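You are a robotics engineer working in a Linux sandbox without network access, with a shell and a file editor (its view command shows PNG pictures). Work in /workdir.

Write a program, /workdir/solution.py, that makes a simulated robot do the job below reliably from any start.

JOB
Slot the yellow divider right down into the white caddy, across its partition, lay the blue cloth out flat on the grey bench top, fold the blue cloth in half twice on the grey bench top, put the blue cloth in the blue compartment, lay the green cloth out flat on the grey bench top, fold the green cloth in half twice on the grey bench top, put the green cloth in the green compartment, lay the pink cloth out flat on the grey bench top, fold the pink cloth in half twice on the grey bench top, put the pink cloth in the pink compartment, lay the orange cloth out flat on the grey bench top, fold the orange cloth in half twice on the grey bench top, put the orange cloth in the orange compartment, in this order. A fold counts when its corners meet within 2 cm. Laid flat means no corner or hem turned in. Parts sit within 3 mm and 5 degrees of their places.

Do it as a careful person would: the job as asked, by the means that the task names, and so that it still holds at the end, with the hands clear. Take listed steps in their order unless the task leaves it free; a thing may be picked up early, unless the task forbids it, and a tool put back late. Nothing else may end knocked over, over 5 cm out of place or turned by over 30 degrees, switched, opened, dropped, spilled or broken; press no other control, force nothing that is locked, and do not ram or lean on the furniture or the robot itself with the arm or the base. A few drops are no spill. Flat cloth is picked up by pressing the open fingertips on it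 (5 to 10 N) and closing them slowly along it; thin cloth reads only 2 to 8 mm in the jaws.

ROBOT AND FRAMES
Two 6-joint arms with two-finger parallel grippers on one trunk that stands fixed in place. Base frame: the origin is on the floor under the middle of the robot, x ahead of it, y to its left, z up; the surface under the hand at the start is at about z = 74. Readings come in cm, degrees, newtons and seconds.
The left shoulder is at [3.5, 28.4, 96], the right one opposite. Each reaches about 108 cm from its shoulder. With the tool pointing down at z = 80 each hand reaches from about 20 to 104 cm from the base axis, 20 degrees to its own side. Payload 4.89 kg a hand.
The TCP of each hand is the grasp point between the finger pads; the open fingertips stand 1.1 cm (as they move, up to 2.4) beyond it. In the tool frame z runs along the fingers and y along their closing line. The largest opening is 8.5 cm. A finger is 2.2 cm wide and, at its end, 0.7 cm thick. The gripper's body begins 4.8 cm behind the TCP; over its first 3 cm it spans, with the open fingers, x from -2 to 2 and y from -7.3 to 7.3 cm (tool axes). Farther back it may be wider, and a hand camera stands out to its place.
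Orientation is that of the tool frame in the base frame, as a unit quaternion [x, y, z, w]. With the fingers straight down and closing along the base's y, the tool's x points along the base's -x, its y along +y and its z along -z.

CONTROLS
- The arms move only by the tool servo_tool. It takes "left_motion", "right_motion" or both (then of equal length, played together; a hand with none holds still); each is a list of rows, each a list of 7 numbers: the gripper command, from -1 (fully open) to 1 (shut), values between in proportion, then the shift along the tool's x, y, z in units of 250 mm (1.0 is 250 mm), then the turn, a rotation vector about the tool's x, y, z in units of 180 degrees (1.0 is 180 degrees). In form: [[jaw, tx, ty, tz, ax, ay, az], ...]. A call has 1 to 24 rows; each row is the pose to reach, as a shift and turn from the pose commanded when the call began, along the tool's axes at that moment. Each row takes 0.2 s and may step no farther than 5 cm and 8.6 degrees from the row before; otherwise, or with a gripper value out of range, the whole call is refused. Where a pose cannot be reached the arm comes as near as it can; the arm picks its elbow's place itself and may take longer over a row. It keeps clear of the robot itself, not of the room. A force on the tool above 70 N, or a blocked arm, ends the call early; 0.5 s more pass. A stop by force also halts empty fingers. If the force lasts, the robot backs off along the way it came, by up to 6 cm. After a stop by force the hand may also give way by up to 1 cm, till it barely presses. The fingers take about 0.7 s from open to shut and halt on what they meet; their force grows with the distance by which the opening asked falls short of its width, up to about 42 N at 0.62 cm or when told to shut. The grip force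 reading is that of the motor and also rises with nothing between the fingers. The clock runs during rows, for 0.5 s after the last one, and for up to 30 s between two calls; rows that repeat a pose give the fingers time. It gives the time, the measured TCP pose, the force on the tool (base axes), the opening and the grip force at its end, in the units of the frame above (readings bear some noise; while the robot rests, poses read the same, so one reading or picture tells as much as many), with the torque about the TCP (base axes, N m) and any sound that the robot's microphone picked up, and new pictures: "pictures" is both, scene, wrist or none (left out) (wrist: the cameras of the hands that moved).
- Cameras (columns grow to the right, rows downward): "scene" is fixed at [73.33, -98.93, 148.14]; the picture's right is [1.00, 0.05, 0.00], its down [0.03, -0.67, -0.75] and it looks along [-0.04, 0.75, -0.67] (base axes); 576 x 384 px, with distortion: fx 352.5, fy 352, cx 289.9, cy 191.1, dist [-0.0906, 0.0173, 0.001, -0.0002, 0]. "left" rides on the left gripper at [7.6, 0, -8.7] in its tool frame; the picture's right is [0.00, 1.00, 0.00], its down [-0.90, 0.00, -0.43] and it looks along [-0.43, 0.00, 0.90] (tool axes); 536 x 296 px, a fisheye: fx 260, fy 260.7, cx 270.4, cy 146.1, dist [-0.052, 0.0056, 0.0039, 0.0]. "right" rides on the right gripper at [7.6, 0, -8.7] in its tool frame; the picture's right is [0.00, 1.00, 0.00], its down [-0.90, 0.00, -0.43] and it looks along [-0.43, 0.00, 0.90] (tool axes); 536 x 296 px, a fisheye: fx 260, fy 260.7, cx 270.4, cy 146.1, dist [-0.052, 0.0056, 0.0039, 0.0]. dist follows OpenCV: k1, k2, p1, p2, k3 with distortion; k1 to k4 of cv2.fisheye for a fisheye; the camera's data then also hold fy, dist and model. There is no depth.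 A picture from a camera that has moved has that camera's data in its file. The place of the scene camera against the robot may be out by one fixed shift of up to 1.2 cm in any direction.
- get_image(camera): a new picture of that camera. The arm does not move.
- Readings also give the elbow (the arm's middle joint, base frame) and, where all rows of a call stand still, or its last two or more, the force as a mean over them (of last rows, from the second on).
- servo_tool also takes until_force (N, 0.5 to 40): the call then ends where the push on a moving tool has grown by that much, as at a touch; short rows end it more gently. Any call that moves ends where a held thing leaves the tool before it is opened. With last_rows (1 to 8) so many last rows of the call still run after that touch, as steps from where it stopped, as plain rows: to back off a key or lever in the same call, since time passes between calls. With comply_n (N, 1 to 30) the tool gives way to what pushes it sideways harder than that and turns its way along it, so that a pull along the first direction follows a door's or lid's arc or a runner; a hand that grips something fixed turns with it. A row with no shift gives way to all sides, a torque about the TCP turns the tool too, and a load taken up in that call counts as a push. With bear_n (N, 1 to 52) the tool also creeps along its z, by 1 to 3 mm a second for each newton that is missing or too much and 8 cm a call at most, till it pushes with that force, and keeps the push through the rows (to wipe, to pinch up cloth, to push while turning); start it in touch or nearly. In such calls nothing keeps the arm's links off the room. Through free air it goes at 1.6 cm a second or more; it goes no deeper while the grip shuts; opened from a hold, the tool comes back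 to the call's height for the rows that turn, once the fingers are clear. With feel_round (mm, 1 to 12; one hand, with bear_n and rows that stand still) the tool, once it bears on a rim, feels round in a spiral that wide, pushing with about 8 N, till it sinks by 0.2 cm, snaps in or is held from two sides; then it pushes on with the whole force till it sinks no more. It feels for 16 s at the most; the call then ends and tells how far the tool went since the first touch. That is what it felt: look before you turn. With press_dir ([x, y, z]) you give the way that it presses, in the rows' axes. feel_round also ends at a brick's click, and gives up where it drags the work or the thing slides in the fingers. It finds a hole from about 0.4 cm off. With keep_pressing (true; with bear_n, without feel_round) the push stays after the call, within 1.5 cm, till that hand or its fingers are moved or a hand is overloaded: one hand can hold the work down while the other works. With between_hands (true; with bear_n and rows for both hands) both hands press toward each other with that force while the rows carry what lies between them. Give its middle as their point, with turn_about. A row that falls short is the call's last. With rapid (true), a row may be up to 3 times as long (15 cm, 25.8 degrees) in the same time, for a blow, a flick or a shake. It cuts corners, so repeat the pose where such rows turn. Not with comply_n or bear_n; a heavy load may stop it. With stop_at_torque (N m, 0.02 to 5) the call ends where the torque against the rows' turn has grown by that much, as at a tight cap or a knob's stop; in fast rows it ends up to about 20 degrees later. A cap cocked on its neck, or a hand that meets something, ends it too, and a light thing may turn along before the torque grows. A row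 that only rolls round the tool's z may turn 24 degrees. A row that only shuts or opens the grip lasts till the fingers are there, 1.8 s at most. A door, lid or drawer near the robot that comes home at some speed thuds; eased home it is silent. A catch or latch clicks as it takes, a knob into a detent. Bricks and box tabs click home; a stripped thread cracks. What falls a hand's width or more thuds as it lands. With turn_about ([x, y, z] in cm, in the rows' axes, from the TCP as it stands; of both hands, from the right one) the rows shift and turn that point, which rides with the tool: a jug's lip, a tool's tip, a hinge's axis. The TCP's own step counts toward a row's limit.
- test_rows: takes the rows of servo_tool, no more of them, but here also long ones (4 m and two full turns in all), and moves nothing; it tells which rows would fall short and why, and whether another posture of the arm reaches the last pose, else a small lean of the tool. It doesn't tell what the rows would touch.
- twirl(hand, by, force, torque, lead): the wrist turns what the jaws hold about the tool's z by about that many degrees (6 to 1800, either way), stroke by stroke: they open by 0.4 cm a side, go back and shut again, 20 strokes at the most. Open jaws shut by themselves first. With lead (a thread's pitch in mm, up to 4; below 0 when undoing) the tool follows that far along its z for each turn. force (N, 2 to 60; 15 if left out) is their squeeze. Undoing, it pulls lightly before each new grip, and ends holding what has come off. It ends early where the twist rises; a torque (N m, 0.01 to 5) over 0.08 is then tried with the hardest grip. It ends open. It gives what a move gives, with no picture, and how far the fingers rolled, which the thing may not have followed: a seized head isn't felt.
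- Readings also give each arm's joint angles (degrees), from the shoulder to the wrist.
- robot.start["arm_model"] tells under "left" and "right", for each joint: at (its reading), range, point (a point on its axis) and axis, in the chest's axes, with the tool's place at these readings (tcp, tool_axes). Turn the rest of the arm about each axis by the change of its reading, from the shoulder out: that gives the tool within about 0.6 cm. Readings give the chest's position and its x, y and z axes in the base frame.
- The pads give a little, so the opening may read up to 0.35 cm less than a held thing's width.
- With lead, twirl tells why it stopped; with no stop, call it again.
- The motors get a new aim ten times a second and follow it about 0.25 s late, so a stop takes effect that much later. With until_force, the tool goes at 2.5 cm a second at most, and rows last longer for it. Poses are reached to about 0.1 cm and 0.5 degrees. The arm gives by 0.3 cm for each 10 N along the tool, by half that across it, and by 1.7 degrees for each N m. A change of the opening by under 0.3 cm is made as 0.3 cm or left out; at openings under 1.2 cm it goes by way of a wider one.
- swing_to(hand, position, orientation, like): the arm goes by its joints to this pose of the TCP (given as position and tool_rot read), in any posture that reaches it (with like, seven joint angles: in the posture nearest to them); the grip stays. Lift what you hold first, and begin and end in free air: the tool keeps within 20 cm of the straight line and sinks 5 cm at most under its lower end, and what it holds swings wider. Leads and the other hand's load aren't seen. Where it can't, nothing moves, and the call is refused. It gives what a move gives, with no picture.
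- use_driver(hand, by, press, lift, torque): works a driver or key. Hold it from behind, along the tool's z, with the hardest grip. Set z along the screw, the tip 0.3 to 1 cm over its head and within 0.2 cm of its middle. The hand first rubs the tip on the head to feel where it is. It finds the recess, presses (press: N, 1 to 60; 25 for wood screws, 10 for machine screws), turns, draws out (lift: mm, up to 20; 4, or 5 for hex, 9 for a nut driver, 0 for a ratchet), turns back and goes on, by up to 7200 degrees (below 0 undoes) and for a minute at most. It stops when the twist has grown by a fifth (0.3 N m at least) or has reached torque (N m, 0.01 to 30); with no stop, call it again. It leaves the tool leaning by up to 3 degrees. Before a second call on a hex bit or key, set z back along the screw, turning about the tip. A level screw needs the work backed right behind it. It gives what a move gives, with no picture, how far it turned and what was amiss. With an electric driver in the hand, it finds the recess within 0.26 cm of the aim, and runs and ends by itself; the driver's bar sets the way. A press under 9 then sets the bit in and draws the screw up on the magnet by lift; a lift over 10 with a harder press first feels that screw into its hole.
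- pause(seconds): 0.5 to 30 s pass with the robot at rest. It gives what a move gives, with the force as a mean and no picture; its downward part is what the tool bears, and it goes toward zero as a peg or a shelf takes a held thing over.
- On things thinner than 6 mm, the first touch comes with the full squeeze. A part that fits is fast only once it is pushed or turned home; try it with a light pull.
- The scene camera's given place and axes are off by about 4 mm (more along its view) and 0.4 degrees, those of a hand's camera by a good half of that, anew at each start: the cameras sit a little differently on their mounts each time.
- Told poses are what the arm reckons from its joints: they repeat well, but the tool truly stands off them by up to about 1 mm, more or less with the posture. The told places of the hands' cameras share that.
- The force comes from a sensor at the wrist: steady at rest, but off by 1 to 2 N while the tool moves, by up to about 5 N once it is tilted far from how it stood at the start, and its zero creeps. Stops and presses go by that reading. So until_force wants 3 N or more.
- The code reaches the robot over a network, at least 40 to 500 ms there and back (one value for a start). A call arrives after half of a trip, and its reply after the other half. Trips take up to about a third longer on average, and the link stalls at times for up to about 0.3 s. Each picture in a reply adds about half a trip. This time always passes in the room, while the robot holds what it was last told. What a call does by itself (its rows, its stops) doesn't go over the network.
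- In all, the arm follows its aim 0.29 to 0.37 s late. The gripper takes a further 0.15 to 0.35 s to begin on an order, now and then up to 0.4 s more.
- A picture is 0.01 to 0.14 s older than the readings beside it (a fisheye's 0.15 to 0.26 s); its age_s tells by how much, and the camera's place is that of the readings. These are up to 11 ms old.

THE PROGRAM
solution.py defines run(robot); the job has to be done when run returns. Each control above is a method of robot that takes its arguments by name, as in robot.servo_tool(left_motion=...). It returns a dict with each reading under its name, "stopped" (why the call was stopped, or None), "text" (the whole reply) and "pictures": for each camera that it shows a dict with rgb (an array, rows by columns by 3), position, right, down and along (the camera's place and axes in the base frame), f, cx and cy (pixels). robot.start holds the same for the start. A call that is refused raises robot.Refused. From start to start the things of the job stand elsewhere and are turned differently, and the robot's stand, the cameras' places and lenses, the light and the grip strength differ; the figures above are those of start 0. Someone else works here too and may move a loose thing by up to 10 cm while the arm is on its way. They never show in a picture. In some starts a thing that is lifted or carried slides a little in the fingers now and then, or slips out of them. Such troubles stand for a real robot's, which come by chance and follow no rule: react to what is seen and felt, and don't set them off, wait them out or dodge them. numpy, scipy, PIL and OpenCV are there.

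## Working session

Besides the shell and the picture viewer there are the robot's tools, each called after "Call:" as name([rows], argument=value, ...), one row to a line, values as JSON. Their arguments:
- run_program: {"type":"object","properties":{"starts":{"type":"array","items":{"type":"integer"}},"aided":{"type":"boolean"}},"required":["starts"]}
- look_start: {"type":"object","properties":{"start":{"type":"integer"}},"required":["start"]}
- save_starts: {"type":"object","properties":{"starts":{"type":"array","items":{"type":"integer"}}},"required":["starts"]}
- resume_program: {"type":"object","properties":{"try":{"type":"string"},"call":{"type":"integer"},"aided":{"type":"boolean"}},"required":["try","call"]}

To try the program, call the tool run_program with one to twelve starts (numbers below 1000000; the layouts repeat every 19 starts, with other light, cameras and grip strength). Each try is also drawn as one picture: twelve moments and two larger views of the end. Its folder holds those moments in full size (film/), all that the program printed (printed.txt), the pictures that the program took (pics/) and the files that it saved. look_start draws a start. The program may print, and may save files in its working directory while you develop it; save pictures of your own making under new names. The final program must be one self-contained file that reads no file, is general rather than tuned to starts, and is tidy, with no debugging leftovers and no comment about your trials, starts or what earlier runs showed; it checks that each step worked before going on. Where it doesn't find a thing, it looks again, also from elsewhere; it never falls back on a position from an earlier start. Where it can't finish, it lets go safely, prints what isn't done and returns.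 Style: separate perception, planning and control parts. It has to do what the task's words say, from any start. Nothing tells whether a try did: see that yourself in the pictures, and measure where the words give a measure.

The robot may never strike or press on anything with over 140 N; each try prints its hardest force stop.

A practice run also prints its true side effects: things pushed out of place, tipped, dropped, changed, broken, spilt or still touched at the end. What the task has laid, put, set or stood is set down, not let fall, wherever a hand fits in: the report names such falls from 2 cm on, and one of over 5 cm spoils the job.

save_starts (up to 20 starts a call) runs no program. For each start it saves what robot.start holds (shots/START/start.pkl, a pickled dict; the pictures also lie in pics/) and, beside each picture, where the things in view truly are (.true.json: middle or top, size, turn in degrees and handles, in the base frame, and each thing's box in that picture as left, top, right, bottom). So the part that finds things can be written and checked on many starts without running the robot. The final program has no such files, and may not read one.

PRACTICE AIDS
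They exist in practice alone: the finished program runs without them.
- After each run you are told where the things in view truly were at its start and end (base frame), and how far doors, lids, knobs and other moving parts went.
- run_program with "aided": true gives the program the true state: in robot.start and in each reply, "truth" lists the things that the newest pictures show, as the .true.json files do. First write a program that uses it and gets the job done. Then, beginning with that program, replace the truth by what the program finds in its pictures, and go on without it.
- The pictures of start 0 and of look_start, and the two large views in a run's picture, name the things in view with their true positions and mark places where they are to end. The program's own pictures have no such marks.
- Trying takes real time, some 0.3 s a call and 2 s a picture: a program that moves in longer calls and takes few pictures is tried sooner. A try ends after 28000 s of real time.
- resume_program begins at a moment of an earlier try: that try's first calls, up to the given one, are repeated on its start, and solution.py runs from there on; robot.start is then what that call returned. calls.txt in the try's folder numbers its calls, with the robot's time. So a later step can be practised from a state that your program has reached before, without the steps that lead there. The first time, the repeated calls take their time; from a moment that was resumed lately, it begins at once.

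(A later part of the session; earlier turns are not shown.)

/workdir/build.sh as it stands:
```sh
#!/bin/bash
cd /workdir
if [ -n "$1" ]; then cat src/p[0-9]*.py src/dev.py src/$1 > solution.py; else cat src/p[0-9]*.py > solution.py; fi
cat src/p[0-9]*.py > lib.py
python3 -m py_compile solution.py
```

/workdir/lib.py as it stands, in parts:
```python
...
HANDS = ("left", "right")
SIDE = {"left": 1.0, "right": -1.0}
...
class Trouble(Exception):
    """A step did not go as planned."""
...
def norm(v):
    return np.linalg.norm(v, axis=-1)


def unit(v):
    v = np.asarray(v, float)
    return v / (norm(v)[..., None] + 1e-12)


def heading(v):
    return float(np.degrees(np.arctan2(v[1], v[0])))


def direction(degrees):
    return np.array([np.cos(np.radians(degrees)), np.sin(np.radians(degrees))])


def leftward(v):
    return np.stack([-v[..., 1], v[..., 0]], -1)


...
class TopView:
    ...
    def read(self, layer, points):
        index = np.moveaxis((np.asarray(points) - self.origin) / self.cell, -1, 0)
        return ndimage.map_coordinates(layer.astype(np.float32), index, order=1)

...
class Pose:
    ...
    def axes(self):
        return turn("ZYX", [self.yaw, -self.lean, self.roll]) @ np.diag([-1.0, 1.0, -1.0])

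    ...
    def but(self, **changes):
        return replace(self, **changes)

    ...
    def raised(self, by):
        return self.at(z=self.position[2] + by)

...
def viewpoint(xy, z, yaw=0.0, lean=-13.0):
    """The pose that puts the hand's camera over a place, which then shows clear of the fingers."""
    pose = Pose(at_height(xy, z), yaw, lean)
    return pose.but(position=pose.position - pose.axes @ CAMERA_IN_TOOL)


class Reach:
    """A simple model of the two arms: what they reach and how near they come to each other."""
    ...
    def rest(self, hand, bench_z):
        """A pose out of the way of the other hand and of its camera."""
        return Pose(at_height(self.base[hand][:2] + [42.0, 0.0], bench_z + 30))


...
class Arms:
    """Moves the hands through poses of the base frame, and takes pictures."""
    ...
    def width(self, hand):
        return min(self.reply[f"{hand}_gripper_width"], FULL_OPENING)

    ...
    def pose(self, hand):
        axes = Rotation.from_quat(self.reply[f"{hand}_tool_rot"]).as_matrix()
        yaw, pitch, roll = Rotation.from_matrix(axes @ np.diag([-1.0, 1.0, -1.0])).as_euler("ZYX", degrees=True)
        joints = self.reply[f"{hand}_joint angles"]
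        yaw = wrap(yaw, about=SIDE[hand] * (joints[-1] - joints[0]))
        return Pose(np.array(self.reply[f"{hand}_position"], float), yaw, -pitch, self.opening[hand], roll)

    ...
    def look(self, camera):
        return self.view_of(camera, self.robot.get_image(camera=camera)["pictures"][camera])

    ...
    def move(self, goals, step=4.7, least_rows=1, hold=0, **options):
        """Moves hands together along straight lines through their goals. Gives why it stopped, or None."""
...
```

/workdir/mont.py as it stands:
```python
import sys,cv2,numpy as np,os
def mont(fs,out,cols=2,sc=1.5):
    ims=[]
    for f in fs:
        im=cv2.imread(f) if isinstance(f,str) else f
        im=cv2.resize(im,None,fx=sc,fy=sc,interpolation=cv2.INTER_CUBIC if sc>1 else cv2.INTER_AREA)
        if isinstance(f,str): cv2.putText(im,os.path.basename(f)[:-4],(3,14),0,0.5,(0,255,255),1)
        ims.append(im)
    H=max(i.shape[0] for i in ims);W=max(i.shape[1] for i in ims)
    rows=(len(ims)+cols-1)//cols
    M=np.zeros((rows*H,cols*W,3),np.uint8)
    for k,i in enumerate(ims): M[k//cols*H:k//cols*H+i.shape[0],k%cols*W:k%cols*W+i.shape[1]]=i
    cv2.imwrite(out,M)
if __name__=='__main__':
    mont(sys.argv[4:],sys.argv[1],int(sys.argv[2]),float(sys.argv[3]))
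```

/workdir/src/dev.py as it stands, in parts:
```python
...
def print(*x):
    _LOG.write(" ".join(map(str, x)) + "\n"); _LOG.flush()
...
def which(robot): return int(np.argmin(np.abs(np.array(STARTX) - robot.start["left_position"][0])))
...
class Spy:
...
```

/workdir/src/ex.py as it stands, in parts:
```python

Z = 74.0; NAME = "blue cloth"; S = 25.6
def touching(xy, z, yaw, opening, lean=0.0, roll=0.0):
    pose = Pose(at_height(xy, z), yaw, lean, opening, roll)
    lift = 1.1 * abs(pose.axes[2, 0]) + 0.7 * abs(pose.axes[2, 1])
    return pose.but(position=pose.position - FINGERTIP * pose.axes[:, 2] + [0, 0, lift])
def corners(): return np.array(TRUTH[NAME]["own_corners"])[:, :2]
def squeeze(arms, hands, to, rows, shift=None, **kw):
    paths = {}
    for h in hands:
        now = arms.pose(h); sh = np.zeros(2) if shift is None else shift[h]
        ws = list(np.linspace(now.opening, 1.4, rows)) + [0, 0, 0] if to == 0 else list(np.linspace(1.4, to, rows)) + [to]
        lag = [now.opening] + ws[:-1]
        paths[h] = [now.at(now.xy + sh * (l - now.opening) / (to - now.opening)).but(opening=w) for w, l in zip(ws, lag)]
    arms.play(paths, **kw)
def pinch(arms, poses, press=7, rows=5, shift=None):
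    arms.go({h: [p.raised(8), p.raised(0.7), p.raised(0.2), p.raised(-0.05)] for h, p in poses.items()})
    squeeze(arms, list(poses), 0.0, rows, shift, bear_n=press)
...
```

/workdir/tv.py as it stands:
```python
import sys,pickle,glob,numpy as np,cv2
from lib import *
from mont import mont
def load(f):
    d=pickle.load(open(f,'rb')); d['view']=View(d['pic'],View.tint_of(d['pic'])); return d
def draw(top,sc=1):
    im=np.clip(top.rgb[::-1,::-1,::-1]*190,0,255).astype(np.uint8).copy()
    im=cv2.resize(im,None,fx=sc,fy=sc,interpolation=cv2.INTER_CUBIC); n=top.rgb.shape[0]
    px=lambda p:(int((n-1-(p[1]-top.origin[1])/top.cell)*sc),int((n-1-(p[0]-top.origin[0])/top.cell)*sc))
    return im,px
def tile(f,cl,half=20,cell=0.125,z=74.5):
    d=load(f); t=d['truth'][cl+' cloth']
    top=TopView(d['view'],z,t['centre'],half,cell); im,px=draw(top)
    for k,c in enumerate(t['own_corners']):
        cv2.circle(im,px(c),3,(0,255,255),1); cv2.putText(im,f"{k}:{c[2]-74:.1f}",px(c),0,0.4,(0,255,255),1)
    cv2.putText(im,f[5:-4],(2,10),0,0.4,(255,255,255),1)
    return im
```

View /workdir/v/a.png

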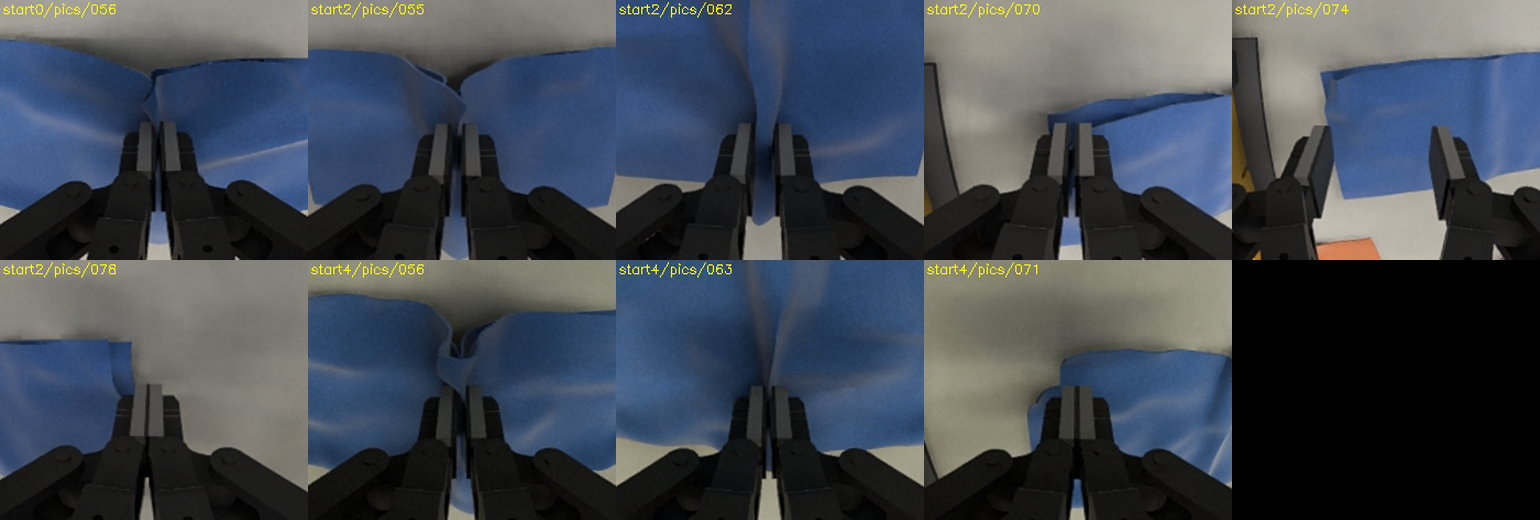

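```bash
cd /workdir
python3 - <<'EOF'
import re
s=open('src/ex.py').read()
s=s[:s.index('def pinch(')]
s=s.replace('NAME = "blue cloth"','NAMES = ["blue cloth"]').replace('TRUTH[NAME]','TRUTH[NAMES[0]]')
s=s.replace("+ [0, 0, 0] if to == 0 else","+ [to, to] if to < 1 else")
s+='''
def go(arms, goals, **kw):
    st = arms.move(goals, **kw)
    if st and "left the tool" in st and all(arms.opening[h] > 1 for h in goals): print("STOP ignored"); st = arms.move({h: g[-1:] if isinstance(g, list) else g for h, g in goals.items()}, **kw)
    if st: raise Trouble(st)
def chain(arms, path, **kw): go(arms, {h: [p[h] for p in path] for h in path[0]}, **kw)
def pinch(arms, poses, press=7, rows=5, to=0.0):
    go(arms, {h: [p.raised(8), p.raised(0.7), p.raised(0.2), p.raised(-0.05)] for h, p in poses.items()})
    squeeze(arms, list(poses), to, rows, None, bear_n=press)
    go(arms, {h: [arms.pose(h).raised(z) for z in (0.25, 0.3, 0.35, 0.5, 3)] for h in poses}, pictures="wrist"); print("PINCH", [arms.width(h) for h in poses])
def dist():
    c = np.array(TRUTH[NAMES[0]]["own_corners"]); print("DIST", [round(float(norm(c[i] - c[j])), 1) for i, j in ((0, 1), (1, 2), (2, 3), (3, 0), (0, 2), (1, 3))], c[:, 2] - Z, TRUTH[NAMES[0]]["lies_open"], round(TRUTH[NAMES[0]]["top_z"] - Z, 1))
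def survey(arms, reach, xy, hh=38):
    l, r = (arms.pose(h).raised(5) for h in HANDS)
    go(arms, {"left": [l, viewpoint(xy + [0, 0], Z + hh, -90)], "right": [r, r.at(xy + [0, -28], Z + 20).but(roll=0, lean=0)]}, hold=1); arms.look("left"); dist()
def lay(arms, W, d, span, v, free):
    def both(s, hh, r=0.0, op=0.0, sp=span): return {h: touching((W[0] + d * (s - 13), W[1] + SIDE[h] * sp / 2), Z + hh, -90 * SIDE[h], op, 0, r * d * SIDE[h]) for h in HANDS}
    chain(arms, [{h: arms.pose(h).raised(12) for h in HANDS}, both(-3, free + 3, sp=span - 2), both(-3, free + 2)], step=4)
    path = [both(3, free - 2.5)]
    if v == "E1":
        chain(arms, path + [both(free - 0.5, 2.5, -40), both(free, 0.3, -40)], step=3); squeeze(arms, HANDS, 1.5, 1, pictures="wrist")
        chain(arms, [both(free + 4, 1, -40, 1.5), both(free + 4, 4, 0, 1.5), both(free - 3, 4, 0, 1.5), both(free - 3, 0.45, 0, 1.5)], step=3, pictures="wrist")
        chain(arms, [both(free + 6, 0.45, 0, 1.5)], step=1.2)
    if v == "E3":
        chain(arms, path + [both(free - 0.7, 2.5), both(free, 1.0)], step=3); squeeze(arms, HANDS, 5.0, 3, {h: np.array([-1.5 * d, 0]) for h in HANDS}, pictures="wrist")
        chain(arms, [both(free - 1.5, 0.1, 0, 5), both(free + 7.5, 0.1, 0, 5)], step=1.2)
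    if v == "C":
        chain(arms, path + [both(free + 3, 2.5), both(free + 1.5, 0.6), both(free, 0.25)], step=3, pictures="wrist")
        squeeze(arms, HANDS, 6.0, 7, {h: np.array([3.5 * d, 0]) for h in HANDS}, bear_n=4)
def first_lay(arms, reach, W, v):
    c = corners(); a = 2.6 if v == "C" else 1.9
    if NAMES[0] == "blue cloth": spec, d, lean = {"right": (c[2], -5, 72), "left": (c[3], -135, 135)}, -1, 10
    else: spec, d, lean = {"right": (c[2], 170, 88), "left": (c[3], -82, 13)}, 1, 0
    pinch(arms, {h: touching(p + 2.1 * direction(x) + a * direction(y), Z, x, 3.2, lean) for h, (p, x, y) in spec.items()})
    lay(arms, W, -d if v == "C" else d, 20.3, v, S - a - 1.6); print("VAR lay", v); survey(arms, reach, W)
def drape(arms, pts, yaws, d, w, roll, length=12.8, top=13.0, rel=0.6, thick=0.0, **kw):
    hands = list(pts)
    pinch(arms, {h: touching(pts[h], Z + thick, yaws[h], w) for h in hands}, **kw)
    def at(s, hh, r=0.0, op=kw.get("to", 0.0)):
        return {h: touching(pts[h] + s * d, Z + hh, yaws[h], op, 0, -r * np.sign(d @ leftward(direction(yaws[h])))) for h in hands}
    free = length - w / 2; t = -length / 2
    chain(arms, [at(0, top), at(t - 3, free + 2), at(t + 2, free - 2), at(t + free, 2.5, roll), at(t + free + 0.7, rel + roll / 60, roll)], step=2.5, pictures="wrist")
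    end = arms.pose(hands[0]); squeeze(arms, hands, 2.0, 1)
    chain(arms, [at(t + free + 3.7, 2.5, roll, 2.0)], step=2)
    return end
def fold1(arms, reach, W):
    c = corners(); o = np.argsort(-c[:, 1]); a, b = c[o[:2]].mean(0), c[o[2:]].mean(0); u = unit(b - a)
    drape(arms, {"left": a + 2 * u, "right": b - 2 * u}, {"left": heading(u), "right": heading(-u)}, leftward(u), 3.4, 35)
    print("VAR fold1"); survey(arms, reach, W)
    c = corners(); a, b = c[o[:2]].mean(0), c[o[2:]].mean(0); u = unit(b - a)
    return (a + b) / 2, u, leftward(u)
'''
open('src/ex.py','w').write(s)
EOF
cat > src/e8.py <<'EOF'
def one(arms, reach, W, colour, v, w, press, to, rows, roll, carry):
    NAMES[0] = colour + " cloth"; h = "right"
    first_lay(arms, reach, W, v)
    m, u, f = fold1(arms, reach, W); yaw = heading(f); p = m + 6.0 * f
    go(arms, {"left": reach.rest("left", Z)})
    end = drape(arms, {h: p}, {h: yaw}, u, w, roll, rel=0.5, press=press, to=to, rows=rows)
    print("VAR fold2", w, press, to, rows, roll); survey(arms, reach, W, 28)
    go(arms, {"left": reach.rest("left", Z)})
    goal = np.array(TRUTH[colour + " compartment"]["top"][:2]); F = Z + 0.4
    if carry in "RX":
        if carry == "R":
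            g = end.but(opening=2.6); back = g.but(position=g.position - 3 * g.axes[:, 2])
            go(arms, {h: [back.raised(6), back, g]}); squeeze(arms, [h], to, 2); free = 12.8 - w / 2
        else:
            pinch(arms, {h: touching(p + 4.4 * u, Z + 0.5, yaw, 4)}, press, rows, to); free = 8.5
        d = np.array([1.0 if colour == "blue" else -1.0, 0]); y2 = heading(leftward(d))
        def at(s, hh, op=to): return {h: touching(goal + s * d, F + hh, y2, op)}
        chain(arms, [{h: touching(p - 2 * u, Z + 12, yaw, to)}, {h: touching(p - 2 * u, Z + 19, yaw, to)}], step=2.5, pictures="both"); print("PINCH", arms.width(h)); dist()
        chain(arms, [at(-11, 19), at(-11, free + 1.5), at(free - 8, 4), at(free - 6, 1.2)], step=2.5, pictures="wrist")
        squeeze(arms, [h], 2.2, 1)
    else:
        off = {"P": 3.8, "C": 0.5}[carry]
        pinch(arms, {h: touching(p + off * u, Z + 0.4, heading(-u), 5)}, press, rows + 1, 2 * to)
        def at(hh): return {h: touching(goal + [0, -off], F + hh, 90, 2 * to)}
        chain(arms, [{h: arms.pose(h).raised(12)}], step=2.5, pictures="both"); print("PINCH", arms.width(h)); dist()
        chain(arms, [at(15), at(1.0)], step=2.5, pictures="wrist"); squeeze(arms, [h], 5.5, 6, bear_n=4)
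    go(arms, {h: [arms.pose(h).raised(8), viewpoint(goal, Z + 28)]}, hold=1); arms.look(h); print("VAR carry", carry); dist()
def run(robot):
    robot = Spy(robot); arms = Arms(robot); reach = Reach(robot.start); s = which(robot)
    plan = {0: [("E1", 4, 4, 0.35, 5, 35, "R"), ("E3", 5, 7, 0, 3, 50, "P")], 3: [("E3", 5, 7, 0.35, 3, 50, "C"), ("C", 4, 4, 0, 5, 35, "R")],
            2: [("E3", 4, 7, 0, 2, 50, "X"), ("E1", 5, 4, 0.35, 6, 35, "C")], 4: [("C", 5, 4, 0, 6, 35, "P"), ("E3", 4, 7, 0.35, 2, 45, "R")],
            5: [("E1", 5, 7, 0, 6, 45, "R"), ("C", 4, 7, 0.35, 5, 50, "X")], 6: [("E3", 4, 7, 0.35, 5, 50, "P"), ("E1", 6, 7, 0.35, 4, 50, "C")]}[s]
    W = np.array(TRUTH["grey bench top"]["top"][:2]) + [-10.5, 15.5]
    for colour, args in zip(("blue", "orange"), plan):
        try: one(arms, reach, W, colour, *args)
        except Trouble as t: print("VAR TROUBLE", t); return
EOF
cat src/ex.py src/e8.py > src/e.py; ./build.sh e.py
cat > sheet.py <<'EOF'
import sys
from tv import *
run=sys.argv[1]; n=int(sys.argv[2]); T=[]
ds=sorted(glob.glob(f'runs/{run}_start*'))
for d in ds:
    print('==',d[5:],end='')
    for l in open(d+'/log.txt'):
        if l.startswith(('VAR','DIST','PINCH','STOP')): print(l.strip().replace('VAR','\n').replace(', ',' '),end=' ')
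    print()
    fs=sorted(glob.glob(d+'/v*.pkl'))
    for k in range(2*n): T.append(tile(fs[k],'blue' if k<n else 'orange',half=16 if k%n<2 else 11,cell=0.11 if k%n<2 else 0.11*11/16,z=74.2 if k%n<2 else 75) if k<len(fs) else np.zeros((9,9,3),np.uint8))
mont(T,'v/a.png',2*n,0.68)
EOF
```

```text
(no output)
```

Call:
run_program(starts=[0,2,3,4,5,6], aided=true)

```text
start 0: the program ran to its end; ended at 250 s after 73 calls; force stops 0; side effects: none; picture: runs/009_start0/film.png
truly, at the start (base frame, cm): yellow divider middle [64.0, -21.0, 77.2], turned -90.0 degrees; blue cloth middle [54.8, 20.2, 75.8], its own corners [[59.8, 21.9, 74.1], [52.1, 24.3, 74.1], [45.1, 11.2, 74.3], [65.0, 14.9, 74.1]], 36% lying open; grey bench top top [70.0, -12.7, 74.0], turned -90.0 degrees; blue compartment top [55.6, -33.6, 74.4], turned -90.0 degrees; green cloth middle [74.4, 30.7, 75.7], its own corners [[78.0, 31.1, 74.1], [74.8, 24.8, 74.1], [80.7, 28.3, 77.3], [77.4, 41.4, 74.1]], 24% lying open; green compartment top [55.6, -50.4, 74.4], turned -90.0 degrees; pink cloth middle [86.8, 13.5, 75.4], its own corners [[82.6, 21.9, 74.1], [83.2, 12.2, 74.1], [92.4, 2.2, 74.1], [97.4, 11.3, 74.5]], 29% lying open; pink compartment top [72.4, -33.6, 74.4], turned -90.0 degrees; orange cloth middle [86.2, -12.5, 75.5], its own corners [[84.2, -3.5, 74.1], [90.4, -11.4, 74.1], [91.0, -22.7, 74.5], [74.4, -9.6, 74.1]], 38% lying open; orange compartment top [72.4, -50.4, 74.4], turned -90.0 degrees; white cloth caddy middle [64.0, -42.0, 76.0], turned -90.0 degrees; divider stand middle [64.0, -21.0, 75.1], turned -90.0 degrees
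truly, at the end (base frame, cm): yellow divider middle [64.0, -21.1, 77.2], turned -90.0 degrees; blue cloth middle [56.2, 1.7, 74.4], its own corners [[51.6, 9.3, 74.3], [51.5, 8.9, 74.2], [50.6, 7.9, 74.1], [53.2, 8.5, 75.9]], 27% lying open; grey bench top top [70.0, -12.7, 74.0], turned -90.0 degrees; blue compartment top [55.6, -33.6, 74.4], turned -90.0 degrees; green cloth middle [74.4, 30.7, 75.7], its own corners [[78.0, 31.1, 74.1], [74.8, 24.8, 74.1], [80.7, 28.3, 77.3], [77.4, 41.4, 74.1]], 24% lying open; green compartment top [55.6, -50.4, 74.4], turned -90.0 degrees; pink cloth middle [86.8, 13.5, 75.4], its own corners [[82.6, 21.9, 74.1], [83.2, 12.2, 74.1], [92.4, 2.2, 74.1], [97.4, 11.3, 74.5]], 29% lying open; pink compartment top [72.4, -33.6, 74.4], turned -90.0 degrees; orange cloth middle [72.3, -51.7, 75.5], its own corners [[72.5, -50.5, 74.9], [68.1, -49.3, 74.6], [73.0, -39.8, 75.0], [78.8, -46.7, 75.0]], 30% lying open; orange compartment top [72.4, -50.4, 74.4], turned -90.0 degrees; white cloth caddy middle [64.0, -42.0, 76.0], turned -90.0 degrees; divider stand middle [64.0, -21.0, 75.1], turned -90.0 degrees

start 2: the program ran to its end; ended at 206 s after 74 calls; force stops 0; side effects: none; picture: runs/009_start2/film.png
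truly, at the start (base frame, cm): yellow divider middle [59.0, -21.0, 77.2], turned -90.0 degrees; blue cloth middle [49.7, 20.2, 75.8], its own corners [[54.8, 21.9, 74.1], [47.1, 24.4, 74.1], [40.1, 11.2, 74.3], [60.0, 14.9, 74.1]], 36% lying open; grey bench top top [65.0, -12.7, 74.0], turned -90.0 degrees; blue compartment top [50.6, -33.6, 74.4], turned -90.0 degrees; green cloth middle [69.5, 30.8, 75.8], its own corners [[71.8, 30.5, 74.1], [69.8, 24.2, 74.3], [74.8, 31.1, 78.0], [73.5, 40.8, 74.1]], 22% lying open; green compartment top [50.6, -50.4, 74.4], turned -90.0 degrees; pink cloth middle [82.7, 11.2, 75.4], its own corners [[78.9, 18.1, 74.1], [79.5, 10.3, 74.1], [89.2, -0.2, 74.1], [80.2, 9.2, 75.0]], 22% lying open; pink compartment top [67.4, -33.6, 74.4], turned -90.0 degrees; orange cloth middle [81.2, -12.5, 75.5], its own corners [[79.2, -3.4, 74.1], [85.4, -11.4, 74.1], [86.0, -22.7, 74.5], [69.4, -9.6, 74.1]], 38% lying open; orange compartment top [67.4, -50.4, 74.4], turned -90.0 degrees; white cloth caddy middle [59.0, -42.0, 76.0], turned -90.0 degrees; divider stand middle [59.0, -21.0, 75.1], turned -90.0 degrees
truly, at the end (base frame, cm): yellow divider middle [59.0, -21.1, 77.2], turned -90.0 degrees; blue cloth middle [48.6, -33.2, 75.2], its own corners [[43.8, -38.8, 74.9], [44.3, -38.4, 78.2], [43.0, -39.5, 76.8], [45.8, -38.8, 76.1]], 25% lying open; grey bench top top [65.0, -12.7, 74.0], turned -90.0 degrees; blue compartment top [50.6, -33.6, 74.4], turned -90.0 degrees; green cloth middle [69.5, 30.8, 75.8], its own corners [[71.8, 30.5, 74.1], [69.8, 24.2, 74.3], [74.8, 31.1, 78.0], [73.5, 40.8, 74.1]], 22% lying open; green compartment top [50.6, -50.4, 74.4], turned -90.0 degrees; pink cloth middle [82.7, 11.2,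 75.4], its own corners [[78.9, 18.1, 74.1], [79.5, 10.3, 74.1], [89.2, -0.2, 74.1], [80.2, 9.2, 75.0]], 22% lying open; pink compartment top [67.4, -33.6, 74.4], turned -90.0 degrees; orange cloth middle [68.9, -49.7, 75.8], its own corners [[67.2, -45.4, 75.5], [64.7, -51.0, 75.2], [71.4, -40.6, 74.6], [69.3, -43.6, 74.7]], 26% lying open; orange compartment top [67.4, -50.4, 74.4], turned -90.0 degrees; white cloth caddy middle [59.0, -42.0, 76.0], turned -90.0 degrees; divider stand middle [59.0, -21.0, 75.1], turned -90.0 degrees

start 3: the program ran to its end; ended at 212 s after 70 calls; force stops 0; side effects: none; picture: runs/009_start3/film.png
truly, at the start (base frame, cm): yellow divider middle [49.0, -21.0, 77.2], turned -90.0 degrees; blue cloth middle [39.7, 20.2, 75.8], its own corners [[44.8, 21.9, 74.1], [37.1, 24.3, 74.1], [30.1, 11.2, 74.3], [50.0, 14.9, 74.1]], 36% lying open; grey bench top top [55.0, -12.7, 74.0], turned -90.0 degrees; blue compartment top [40.6, -33.6, 74.4], turned -90.0 degrees; green cloth middle [60.5, 28.4, 75.6], its own corners [[64.4, 20.8, 74.1], [68.2, 32.6, 75.7], [51.0, 37.6, 74.1], [49.9, 19.9, 76.7]], 46% lying open; green compartment top [40.6, -50.4, 74.4], turned -90.0 degrees; pink cloth middle [67.0, 11.4, 75.5], its own corners [[63.3, 19.5, 74.1], [63.6, 12.1, 74.1], [72.3, -0.1, 74.1], [75.3, 4.7, 74.8]], 24% lying open; pink compartment top [57.4, -33.6, 74.4], turned -90.0 degrees; orange cloth middle [71.2, -12.5, 75.5], its own corners [[69.2, -3.4, 74.1], [75.4, -11.4, 74.1], [76.0, -22.7, 74.5], [59.4, -9.6, 74.1]], 38% lying open; orange compartment top [57.4, -50.4, 74.4], turned -90.0 degrees; white cloth caddy middle [49.0, -42.0, 76.0], turned -90.0 degrees; divider stand middle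 [49.0, -21.0, 75.1], turned -90.0 degrees
truly, at the end (base frame, cm): yellow divider middle [49.0, -21.0, 77.2], turned -90.0 degrees; blue cloth middle [40.7, -32.5, 75.8], its own corners [[41.8, -21.3, 78.4], [37.9, -36.6, 75.1], [36.1, -27.9, 74.5], [36.6, -28.0, 77.1]], 22% lying open; grey bench top top [55.0, -12.7, 74.0], turned -90.0 degrees; blue compartment top [40.6, -33.6, 74.4], turned -90.0 degrees; green cloth middle [60.5, 28.3, 75.5], its own corners [[64.4, 20.8, 74.1], [68.2, 32.6, 75.7], [50.9, 37.7, 74.1], [49.6, 18.7, 74.3]], 49% lying open; green compartment top [40.6, -50.4, 74.4], turned -90.0 degrees; pink cloth middle [67.0, 11.3, 75.4], its own corners [[63.4, 19.5, 74.1], [63.6, 12.1, 74.1], [72.3, -0.1, 74.2], [75.0, 4.3, 74.8]], 24% lying open; pink compartment top [57.4, -33.6, 74.4], turned -90.0 degrees; orange cloth middle [57.7, -50.7, 75.3], its own corners [[64.7, -45.1, 74.5], [63.0, -50.3, 74.5], [62.3, -42.6, 74.5], [64.0, -43.9, 74.5]], 28% lying open; orange compartment top [57.4, -50.4, 74.4], turned -90.0 degrees; white cloth caddy middle [49.0, -42.0, 76.0], turned -90.0 degrees; divider stand middle [49.0, -21.0, 75.1], turned -90.0 degrees

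start 4: the program ran to its end; ended at 209 s after 65 calls; force stops 0; side effects: none; picture: runs/009_start4/film.png
truly, at the start (base frame, cm): yellow divider middle [54.0, -21.0, 77.2], turned -90.0 degrees; blue cloth middle [44.8, 20.2, 75.8], its own corners [[49.8, 21.9, 74.1], [42.1, 24.3, 74.1], [35.1, 11.2, 74.3], [55.0, 14.9, 74.1]], 36% lying open; grey bench top top [60.0, -12.7, 74.0], turned -90.0 degrees; blue compartment top [45.6, -33.6, 74.4], turned -90.0 degrees; green cloth middle [64.0, 30.6, 75.8], its own corners [[67.1, 31.2, 74.1], [64.9, 24.2, 74.1], [69.5, 27.4, 77.5], [69.0, 39.3, 74.1]], 23% lying open; green compartment top [45.6, -50.4, 74.4], turned -90.0 degrees; pink cloth middle [78.2, 12.8, 75.4], its own corners [[73.9, 19.4, 74.1], [71.7, 11.4, 74.1], [84.6, 2.1, 74.1], [87.1, 7.4, 74.5]], 29% lying open; pink compartment top [62.4, -33.6, 74.4], turned -90.0 degrees; orange cloth middle [76.2, -12.5, 75.5], its own corners [[74.2, -3.5, 74.1], [80.4, -11.4, 74.1], [81.0, -22.7, 74.5], [64.4, -9.6, 74.1]], 38% lying open; orange compartment top [62.4, -50.4, 74.4], turned -90.0 degrees; divider stand middle [54.0, -21.0, 75.1], turned -90.0 degrees; white cloth caddy middle [54.0, -42.0, 76.0], turned -90.0 degrees
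truly, at the end (base frame, cm): yellow divider middle [54.0, -21.0, 77.2], turned -90.0 degrees; blue cloth middle [45.3, -33.9, 75.5], its own corners [[38.2, -30.0, 75.1], [43.0, -29.8, 74.5], [38.7, -27.8, 74.5], [38.4, -29.7, 74.5]], 24% lying open; grey bench top top [60.0, -12.7, 74.0], turned -90.0 degrees; blue compartment top [45.6, -33.6, 74.4], turned -90.0 degrees; green cloth middle [64.0, 30.6, 75.8], its own corners [[67.1, 31.2, 74.1], [64.9, 24.2, 74.1], [69.5, 27.4, 77.5], [69.0, 39.3, 74.1]], 23% lying open; green compartment top [45.6, -50.4, 74.4], turned -90.0 degrees; pink cloth middle [78.2, 12.8, 75.4], its own corners [[73.9, 19.4, 74.1], [71.7, 11.4, 74.1], [84.6, 2.1, 74.1], [87.1, 7.4, 74.5]], 29% lying open; pink compartment top [62.4, -33.6, 74.4], turned -90.0 degrees; orange cloth middle [53.8, 3.4, 75.3], its own corners [[47.6, 9.3, 74.8], [54.0, 5.5, 74.1], [49.9, 4.6, 74.3], [48.0, 7.9, 74.1]], 22% lying open; orange compartment top [62.4, -50.4, 74.4], turned -90.0 degrees; divider stand middle [54.0, -21.0, 75.1], turned -90.0 degrees

start 5: the program ran to its end; ended at 93 s after 31 calls; force stops 0; side effects: none; picture: runs/009_start5/film.png
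truly, at the start (base frame, cm): yellow divider middle [59.0, -21.0, 77.2], turned -90.0 degrees; blue cloth middle [49.8, 20.2, 75.8], its own corners [[54.8, 21.9, 74.1], [47.1, 24.3, 74.1], [40.1, 11.2, 74.3], [60.0, 14.9, 74.1]], 36% lying open; grey bench top top [65.0, -12.7, 74.0], turned -90.0 degrees; blue compartment top [50.6, -33.6, 74.4], turned -90.0 degrees; green cloth middle [68.7, 31.3, 75.6], its own corners [[72.4, 31.1, 74.1], [70.9, 25.6, 75.1], [74.0, 28.1, 77.6], [72.6, 41.5, 74.1]], 23% lying open; green compartment top [50.6, -50.4, 74.4], turned -90.0 degrees; pink cloth middle [82.3, 12.7, 75.6], its own corners [[77.6, 19.2, 74.1], [76.0, 10.8, 74.1], [89.5, 2.1, 74.1], [92.6, 12.0, 74.4]], 28% lying open; pink compartment top [67.4, -33.6, 74.4], turned -90.0 degrees; orange cloth middle [81.2, -12.5, 75.5], its own corners [[79.2, -3.5, 74.1], [85.4, -11.4, 74.1], [86.0, -22.7, 74.5], [69.4, -9.6, 74.1]], 38% lying open; orange compartment top [67.4, -50.4, 74.4], turned -90.0 degrees; divider stand middle [59.0, -21.0, 75.1], turned -90.0 degrees; white cloth caddy middle [59.0, -42.0, 76.0], turned -90.0 degrees
truly, at the end (base frame, cm): yellow divider middle [59.0, -21.0, 77.2], turned -90.0 degrees; blue cloth middle [55.1, 3.7, 74.5], its own corners [[49.8, 10.9, 74.6], [49.5, 10.2, 74.1], [48.5, 9.3, 74.5], [49.6, 9.1, 76.0]], 27% lying open; grey bench top top [65.0, -12.7, 74.0], turned -90.0 degrees; blue compartment top [50.6, -33.6, 74.4], turned -90.0 degrees; green cloth middle [68.7, 31.3, 75.6], its own corners [[72.4, 31.1, 74.1], [70.9, 25.6, 75.1], [74.0, 28.1, 77.6], [72.6, 41.5, 74.1]], 23% lying open; green compartment top [50.6, -50.4, 74.4], turned -90.0 degrees; pink cloth middle [82.3, 12.7, 75.6], its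 own corners [[77.6, 19.2, 74.1], [76.0, 10.8, 74.1], [89.5, 2.1, 74.1], [92.6, 12.0, 74.4]], 28% lying open; pink compartment top [67.4, -33.6, 74.4], turned -90.0 degrees; orange cloth middle [81.2, -12.5, 75.5], its own corners [[79.2, -3.5, 74.1], [85.4, -11.4, 74.1], [86.0, -22.7, 74.5], [69.4, -9.6, 74.1]], 38% lying open; orange compartment top [67.4, -50.4, 74.4], turned -90.0 degrees; divider stand middle [59.0, -21.0, 75.1], turned -90.0 degrees

start 6: the program ran to its end; ended at 144 s after 41 calls; force stops 0; side effects: cloth orange is still touched; picture: runs/009_start6/film.png
truly, at the start (base frame, cm): yellow divider middle [64.0, -11.0, 77.2], turned -90.0 degrees; blue cloth middle [54.8, 30.2, 75.8], its own corners [[59.8, 31.9, 74.1], [52.1, 34.3, 74.1], [45.1, 21.2, 74.3], [65.0, 24.9, 74.1]], 36% lying open; grey bench top top [70.0, -2.7, 74.0], turned -90.0 degrees; blue compartment top [55.6, -23.6, 74.4], turned -90.0 degrees; green cloth middle [74.6, 41.8, 75.8], its own corners [[77.4, 41.0, 74.1], [74.8, 34.7, 75.9], [80.1, 39.5, 77.0], [76.5, 53.4, 74.1]], 23% lying open; green compartment top [55.6, -40.4, 74.4], turned -90.0 degrees; pink cloth middle [87.3, 23.2, 75.5], its own corners [[83.5, 29.7, 74.1], [82.3, 21.4, 74.1], [92.1, 11.0, 74.1], [97.1, 23.5, 74.5]], 30% lying open; pink compartment top [72.4, -23.6, 74.4], turned -90.0 degrees; orange cloth middle [86.2, -2.5, 75.5], its own corners [[84.2, 6.5, 74.1], [90.4, -1.4, 74.1], [91.0, -12.7, 74.5], [74.4, 0.4, 74.1]], 38% lying open; orange compartment top [72.4, -40.4, 74.4], turned -90.0 degrees; white cloth caddy middle [64.0, -32.0, 76.0], turned -90.0 degrees; divider stand middle [64.0, -11.0, 75.1], turned -90.0 degrees
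truly, at the end (base frame, cm): yellow divider middle [64.0, -11.0, 77.2], turned -90.0 degrees; blue cloth middle [54.2, -24.2, 75.5], its own corners [[49.7, -17.8, 74.5], [55.7, -19.1, 74.7], [55.0, -19.0, 74.5], [47.7, -19.6, 75.8]], 22% lying open; grey bench top top [70.0, -2.7, 74.0], turned -90.0 degrees; blue compartment top [55.6, -23.6, 74.4], turned -90.0 degrees; green compartment top [55.6, -40.4, 74.4], turned -90.0 degrees; pink cloth middle [87.3, 23.2, 75.5], its own corners [[83.5, 29.7, 74.1], [82.3, 21.4, 74.1], [92.1, 11.0, 74.1], [97.1, 23.5, 74.5]], 30% lying open; pink compartment top [72.4, -23.6, 74.4], turned -90.0 degrees; orange cloth middle [59.9, 13.7, 74.8], its own corners [[48.9, 27.7, 74.1], [47.3, 2.3, 74.1], [66.4, 0.2, 76.9], [66.4, 23.2, 76.9]], 81% lying open; orange compartment top [72.4, -40.4, 74.4], turned -90.0 degrees; divider stand middle [64.0, -11.0, 75.1], turned -90.0 degrees; white cloth caddy middle [64.0, -32.0, 76.0], turned -90.0 degrees
```

```bash
cd /workdir; python3 sheet.py 009 4
```

```text
== 009_start0PINCH [0.24 0.2] 
 lay E1 DIST [25.5 24.7 25.5 25.2 36.1 35.3] [0.5 0.1 0.4 1.2] 0.98 1.3 PINCH [0.2 0.2] 
 fold1 DIST [25.4 0.5 25.6 1.5 25.9 25.2] [0.1 0.7 0.9 1.5] 0.51 1.5 PINCH [0.48] 
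 fold2 4 4 0.35 5 35 DIST [0.5 1.3 2.8 2.1 1.8 2.1] [0.3 0.2 0.2 2. ] 0.27 2.0 PINCH 0.32 DIST [0.5 1.3 2.7 2.0 1.7 2.0] [0.3 0.3 0.2 2. ] 0.27 2.0 
 carry R DIST [0.5 1.3 2.7 2.0 1.7 2.0] [0.3 0.3 0.2 2. ] 0.27 2.0 PINCH [0.28 0.24] 
 lay E3 DIST [25.1 20.8 24.4 25.7 33.2 34.5] [0.1 0.1 1.6 0.9] 0.92 2.4 PINCH [0.24 0.2] 
 fold1 DIST [25.2 1.7 24.6 0.9 23.9 25.9] [0.2 1.1 0.1 0.1] 0.5 2.3 PINCH [0.2] 
 fold2 5 7 0 3 50 DIST [5.6 4.7 14.8 10.9 9.9 11.1] [3.2 0.7 0.5 0.2] 0.25 4.6 PINCH [0.64] PINCH 0.64 DIST [8.1 4.5 13.3 11.2 10.0 10.7] [8.5 1.3 0.5 0.1] 0.17 17.2 
 carry P DIST [4.6 10.7 9.0 7.4 10.7 11.0] [0.9 0.6 1.  1. ] 0.3 5.8 
== 009_start2PINCH [0.2 0.23] 
 lay E3 DIST [25.5 25.0 24.9 25.3 35.9 35.4] [0.3 0.1 0.1 1.2] 0.99 1.2 PINCH [0.23 0.23] 
 fold1 DIST [25.6 0.4 25.2 1.4 25.6 25.2] [0.1 0.6 0.8 1.4] 0.49 1.4 PINCH [0.35] 
 fold2 4 7 0 2 50 DIST [1.2 2.4 3.4 1.8 3.3 2.4] [0.6 0.1 0.7 2. ] 0.28 2.0 PINCH [0.27] PINCH 0.27 DIST [4.5 1.1 8.2 3.9 4.3 8.3] [ 9.2  5.6  6.5 11.4] 0.08 20.5 
 carry X DIST [3.4 2.2 3.0 2.3 2.2 2.6] [0.9 4.2 2.8 2.1] 0.25 4.2 PINCH [0.23 0.23] 
 lay E1 DIST [25.5 24.7 25.2 25.0 36.2 34.9] [0.1 0.1 0.4 1.2] 0.99 1.2 PINCH [0.23 0.23] 
 fold1 DIST [25.3 0.8 25.5 0.8 26.1 24.7] [0.1 0.1 0.2 0.1] 0.51 1.3 PINCH [0.9] 
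 fold2 5 4 0.35 6 35 DIST [1.6 10.3 14.4 6.9 11.8 6.8] [0.2 0.5 0.1 0.4] 0.26 5.1 PINCH [0.9] PINCH 0.9 DIST [13.5 2.2 14.4 2.3 12.4 15.5] [10.   0.1  0.1 10.9] 0.18 18.7 
 carry C DIST [6.1 12.4 3.7 2.9 6.4 8.7] [1.5 1.2 0.6 0.7] 0.26 4.7 
== 009_start3PINCH [0.2 0.25] 
 lay E3 DIST [25.3 24.9 25.3 25.1 36.0 35.2] [0.5 0.1 0.1 1.3] 0.99 1.3 PINCH [0.2 0.25] 
 fold1 DIST [25.6 0.5 25.3 1.6 25.8 25.1] [0.1 0.9 1.2 1.6] 0.51 1.6 PINCH [1.0] 
 fold2 5 7 0.35 3 50 DIST [15.7 10.7 3.3 8.4 6.8 9.8] [0.1 0.1 0.9 3.8] 0.25 4.2 PINCH [0.68] PINCH 0.68 DIST [15.1 9.6 4.3 8.8 7.5 8.2] [11.6 14.2  9.8 13.9] 0.15 18.5 
 carry C DIST [16.1 8.9 2.6 8.6 9.6 8.9] [4.4 1.1 0.5 3.1] 0.22 5.8 PINCH [0.2 0.25] 
 lay C DIST [25.3 20.6 25.1 25.4 34.4 33.8] [0.1 1.5 0.9 0.1] 0.93 1.9 PINCH [0.2 0.25] 
 fold1 DIST [25.5 3.3 25.0 0.5 24.6 25.9] [0.2 0.1 1.1 0.3] 0.53 1.3 PINCH [0.25] 
 fold2 4 4 0 5 35 DIST [5.1 6.7 2.7 1.1 3.7 5.6] [0.1 0.1 0.1 0.1] 0.28 3.0 PINCH 0.2 DIST [5.3 8.7 2.9 2.2 3.9 6.9] [5.9 6.2 7.8 6.9] 0.11 20.2 
 carry R DIST [5.5 7.7 2.1 1.4 3.5 6.5] [0.5 0.5 0.5 0.5] 0.28 3.3 
== 009_start4PINCH [0.24 0.24] 
 lay C DIST [25.3 24.2 25.3 24.9 36.0 34.5] [0.1 1.6 0.2 0.3] 0.98 1.6 PINCH [0.24 0.24] 
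 fold1 DIST [25.3 2.0 25.6 0.7 25.8 25.1] [0.3 1.8 0.1 0.1] 0.52 1.8 PINCH [0.32] 
 fold2 5 4 0 6 35 DIST [2.7 0.8 3.3 2.3 3.1 3.0] [1.8 0.9 0.1 1.6] 0.25 2.5 PINCH [0.64] PINCH 0.64 DIST [3.9 3.4 2.7 1.4 3.3 3.3] [11.3  8.2  8.6 10. ] 0.15 17.5 
 carry P DIST [4.8 4.7 1.9 0.7 2.3 4.6] [1.1 0.5 0.5 0.5] 0.24 3.3 PINCH [0.24 0.24] 
 lay E3 DIST [25.6 21.2 23.3 21.6 33.4 31.5] [0.1 0.1 1.9 1.3] 0.89 1.9 PINCH [0.2 0.2] 
 fold1 DIST [25.5 2.6 24.2 3.3 27.0 22.6] [0.2 0.3 0.1 0.1] 0.48 1.3 PINCH [0.44] 
 fold2 4 7 0.35 2 45 DIST [7.3 4.3 4.2 1.5 5.2 6.6] [1.2 0.3 0.7 0.1] 0.22 3.0 
 TROUBLE stopped in row 8 (right hand): the held thing left the tool; the commanded pose is now the measured one 
== 009_start5PINCH [0.24 0.24] 
 lay E1 DIST [25.6 24.8 25.5 25.4 36.3 35.4] [0.3 0.1 0.1 1.2] 0.99 1.3 PINCH [0.24 0.24] 
 fold1 DIST [25.3 1.2 25.4 1.4 25.9 24.8] [0.1 1.3 1.2 1.4] 0.5 1.6 PINCH [0.88] 
 fold2 5 7 0 6 45 DIST [1.1 1.4 2.0 2.2 2.3 2.1] [0.6 0.1 0.5 2. ] 0.27 2.8 
 TROUBLE stopped in row 7 (right hand): the held thing left the tool; the commanded pose is now the measured one 
== 009_start6PINCH [0.24 0.24] 
 lay E3 DIST [25.6 24.8 24.6 23.7 35.9 33.9] [0.5 0.1 0.9 1.7] 0.97 1.7 PINCH [0.24 0.24] 
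 fold1 DIST [25.5 1.9 25.2 3.3 27.4 23.4] [0.1 0.8 0.7 1.7] 0.53 1.7 PINCH [0.36] 
 fold2 4 7 0.35 5 50 DIST [0.5 1.4 2.1 3.1 1.6 2.9] [0.7 0.5 0.2 1.6] 0.28 2.1 PINCH [0.65] PINCH 0.65 DIST [1.0 2.2 2.7 2.5 2.6 2.9] [8.8 8.7 6.6 7.8] 0.12 17.3 
 carry P DIST [6.1 0.7 7.4 3.0 5.4 8.1] [0.5 0.7 0.5 1.8] 0.22 3.5 PINCH [0.24 0.2] 
 TROUBLE a hand fell short of its goal 
```

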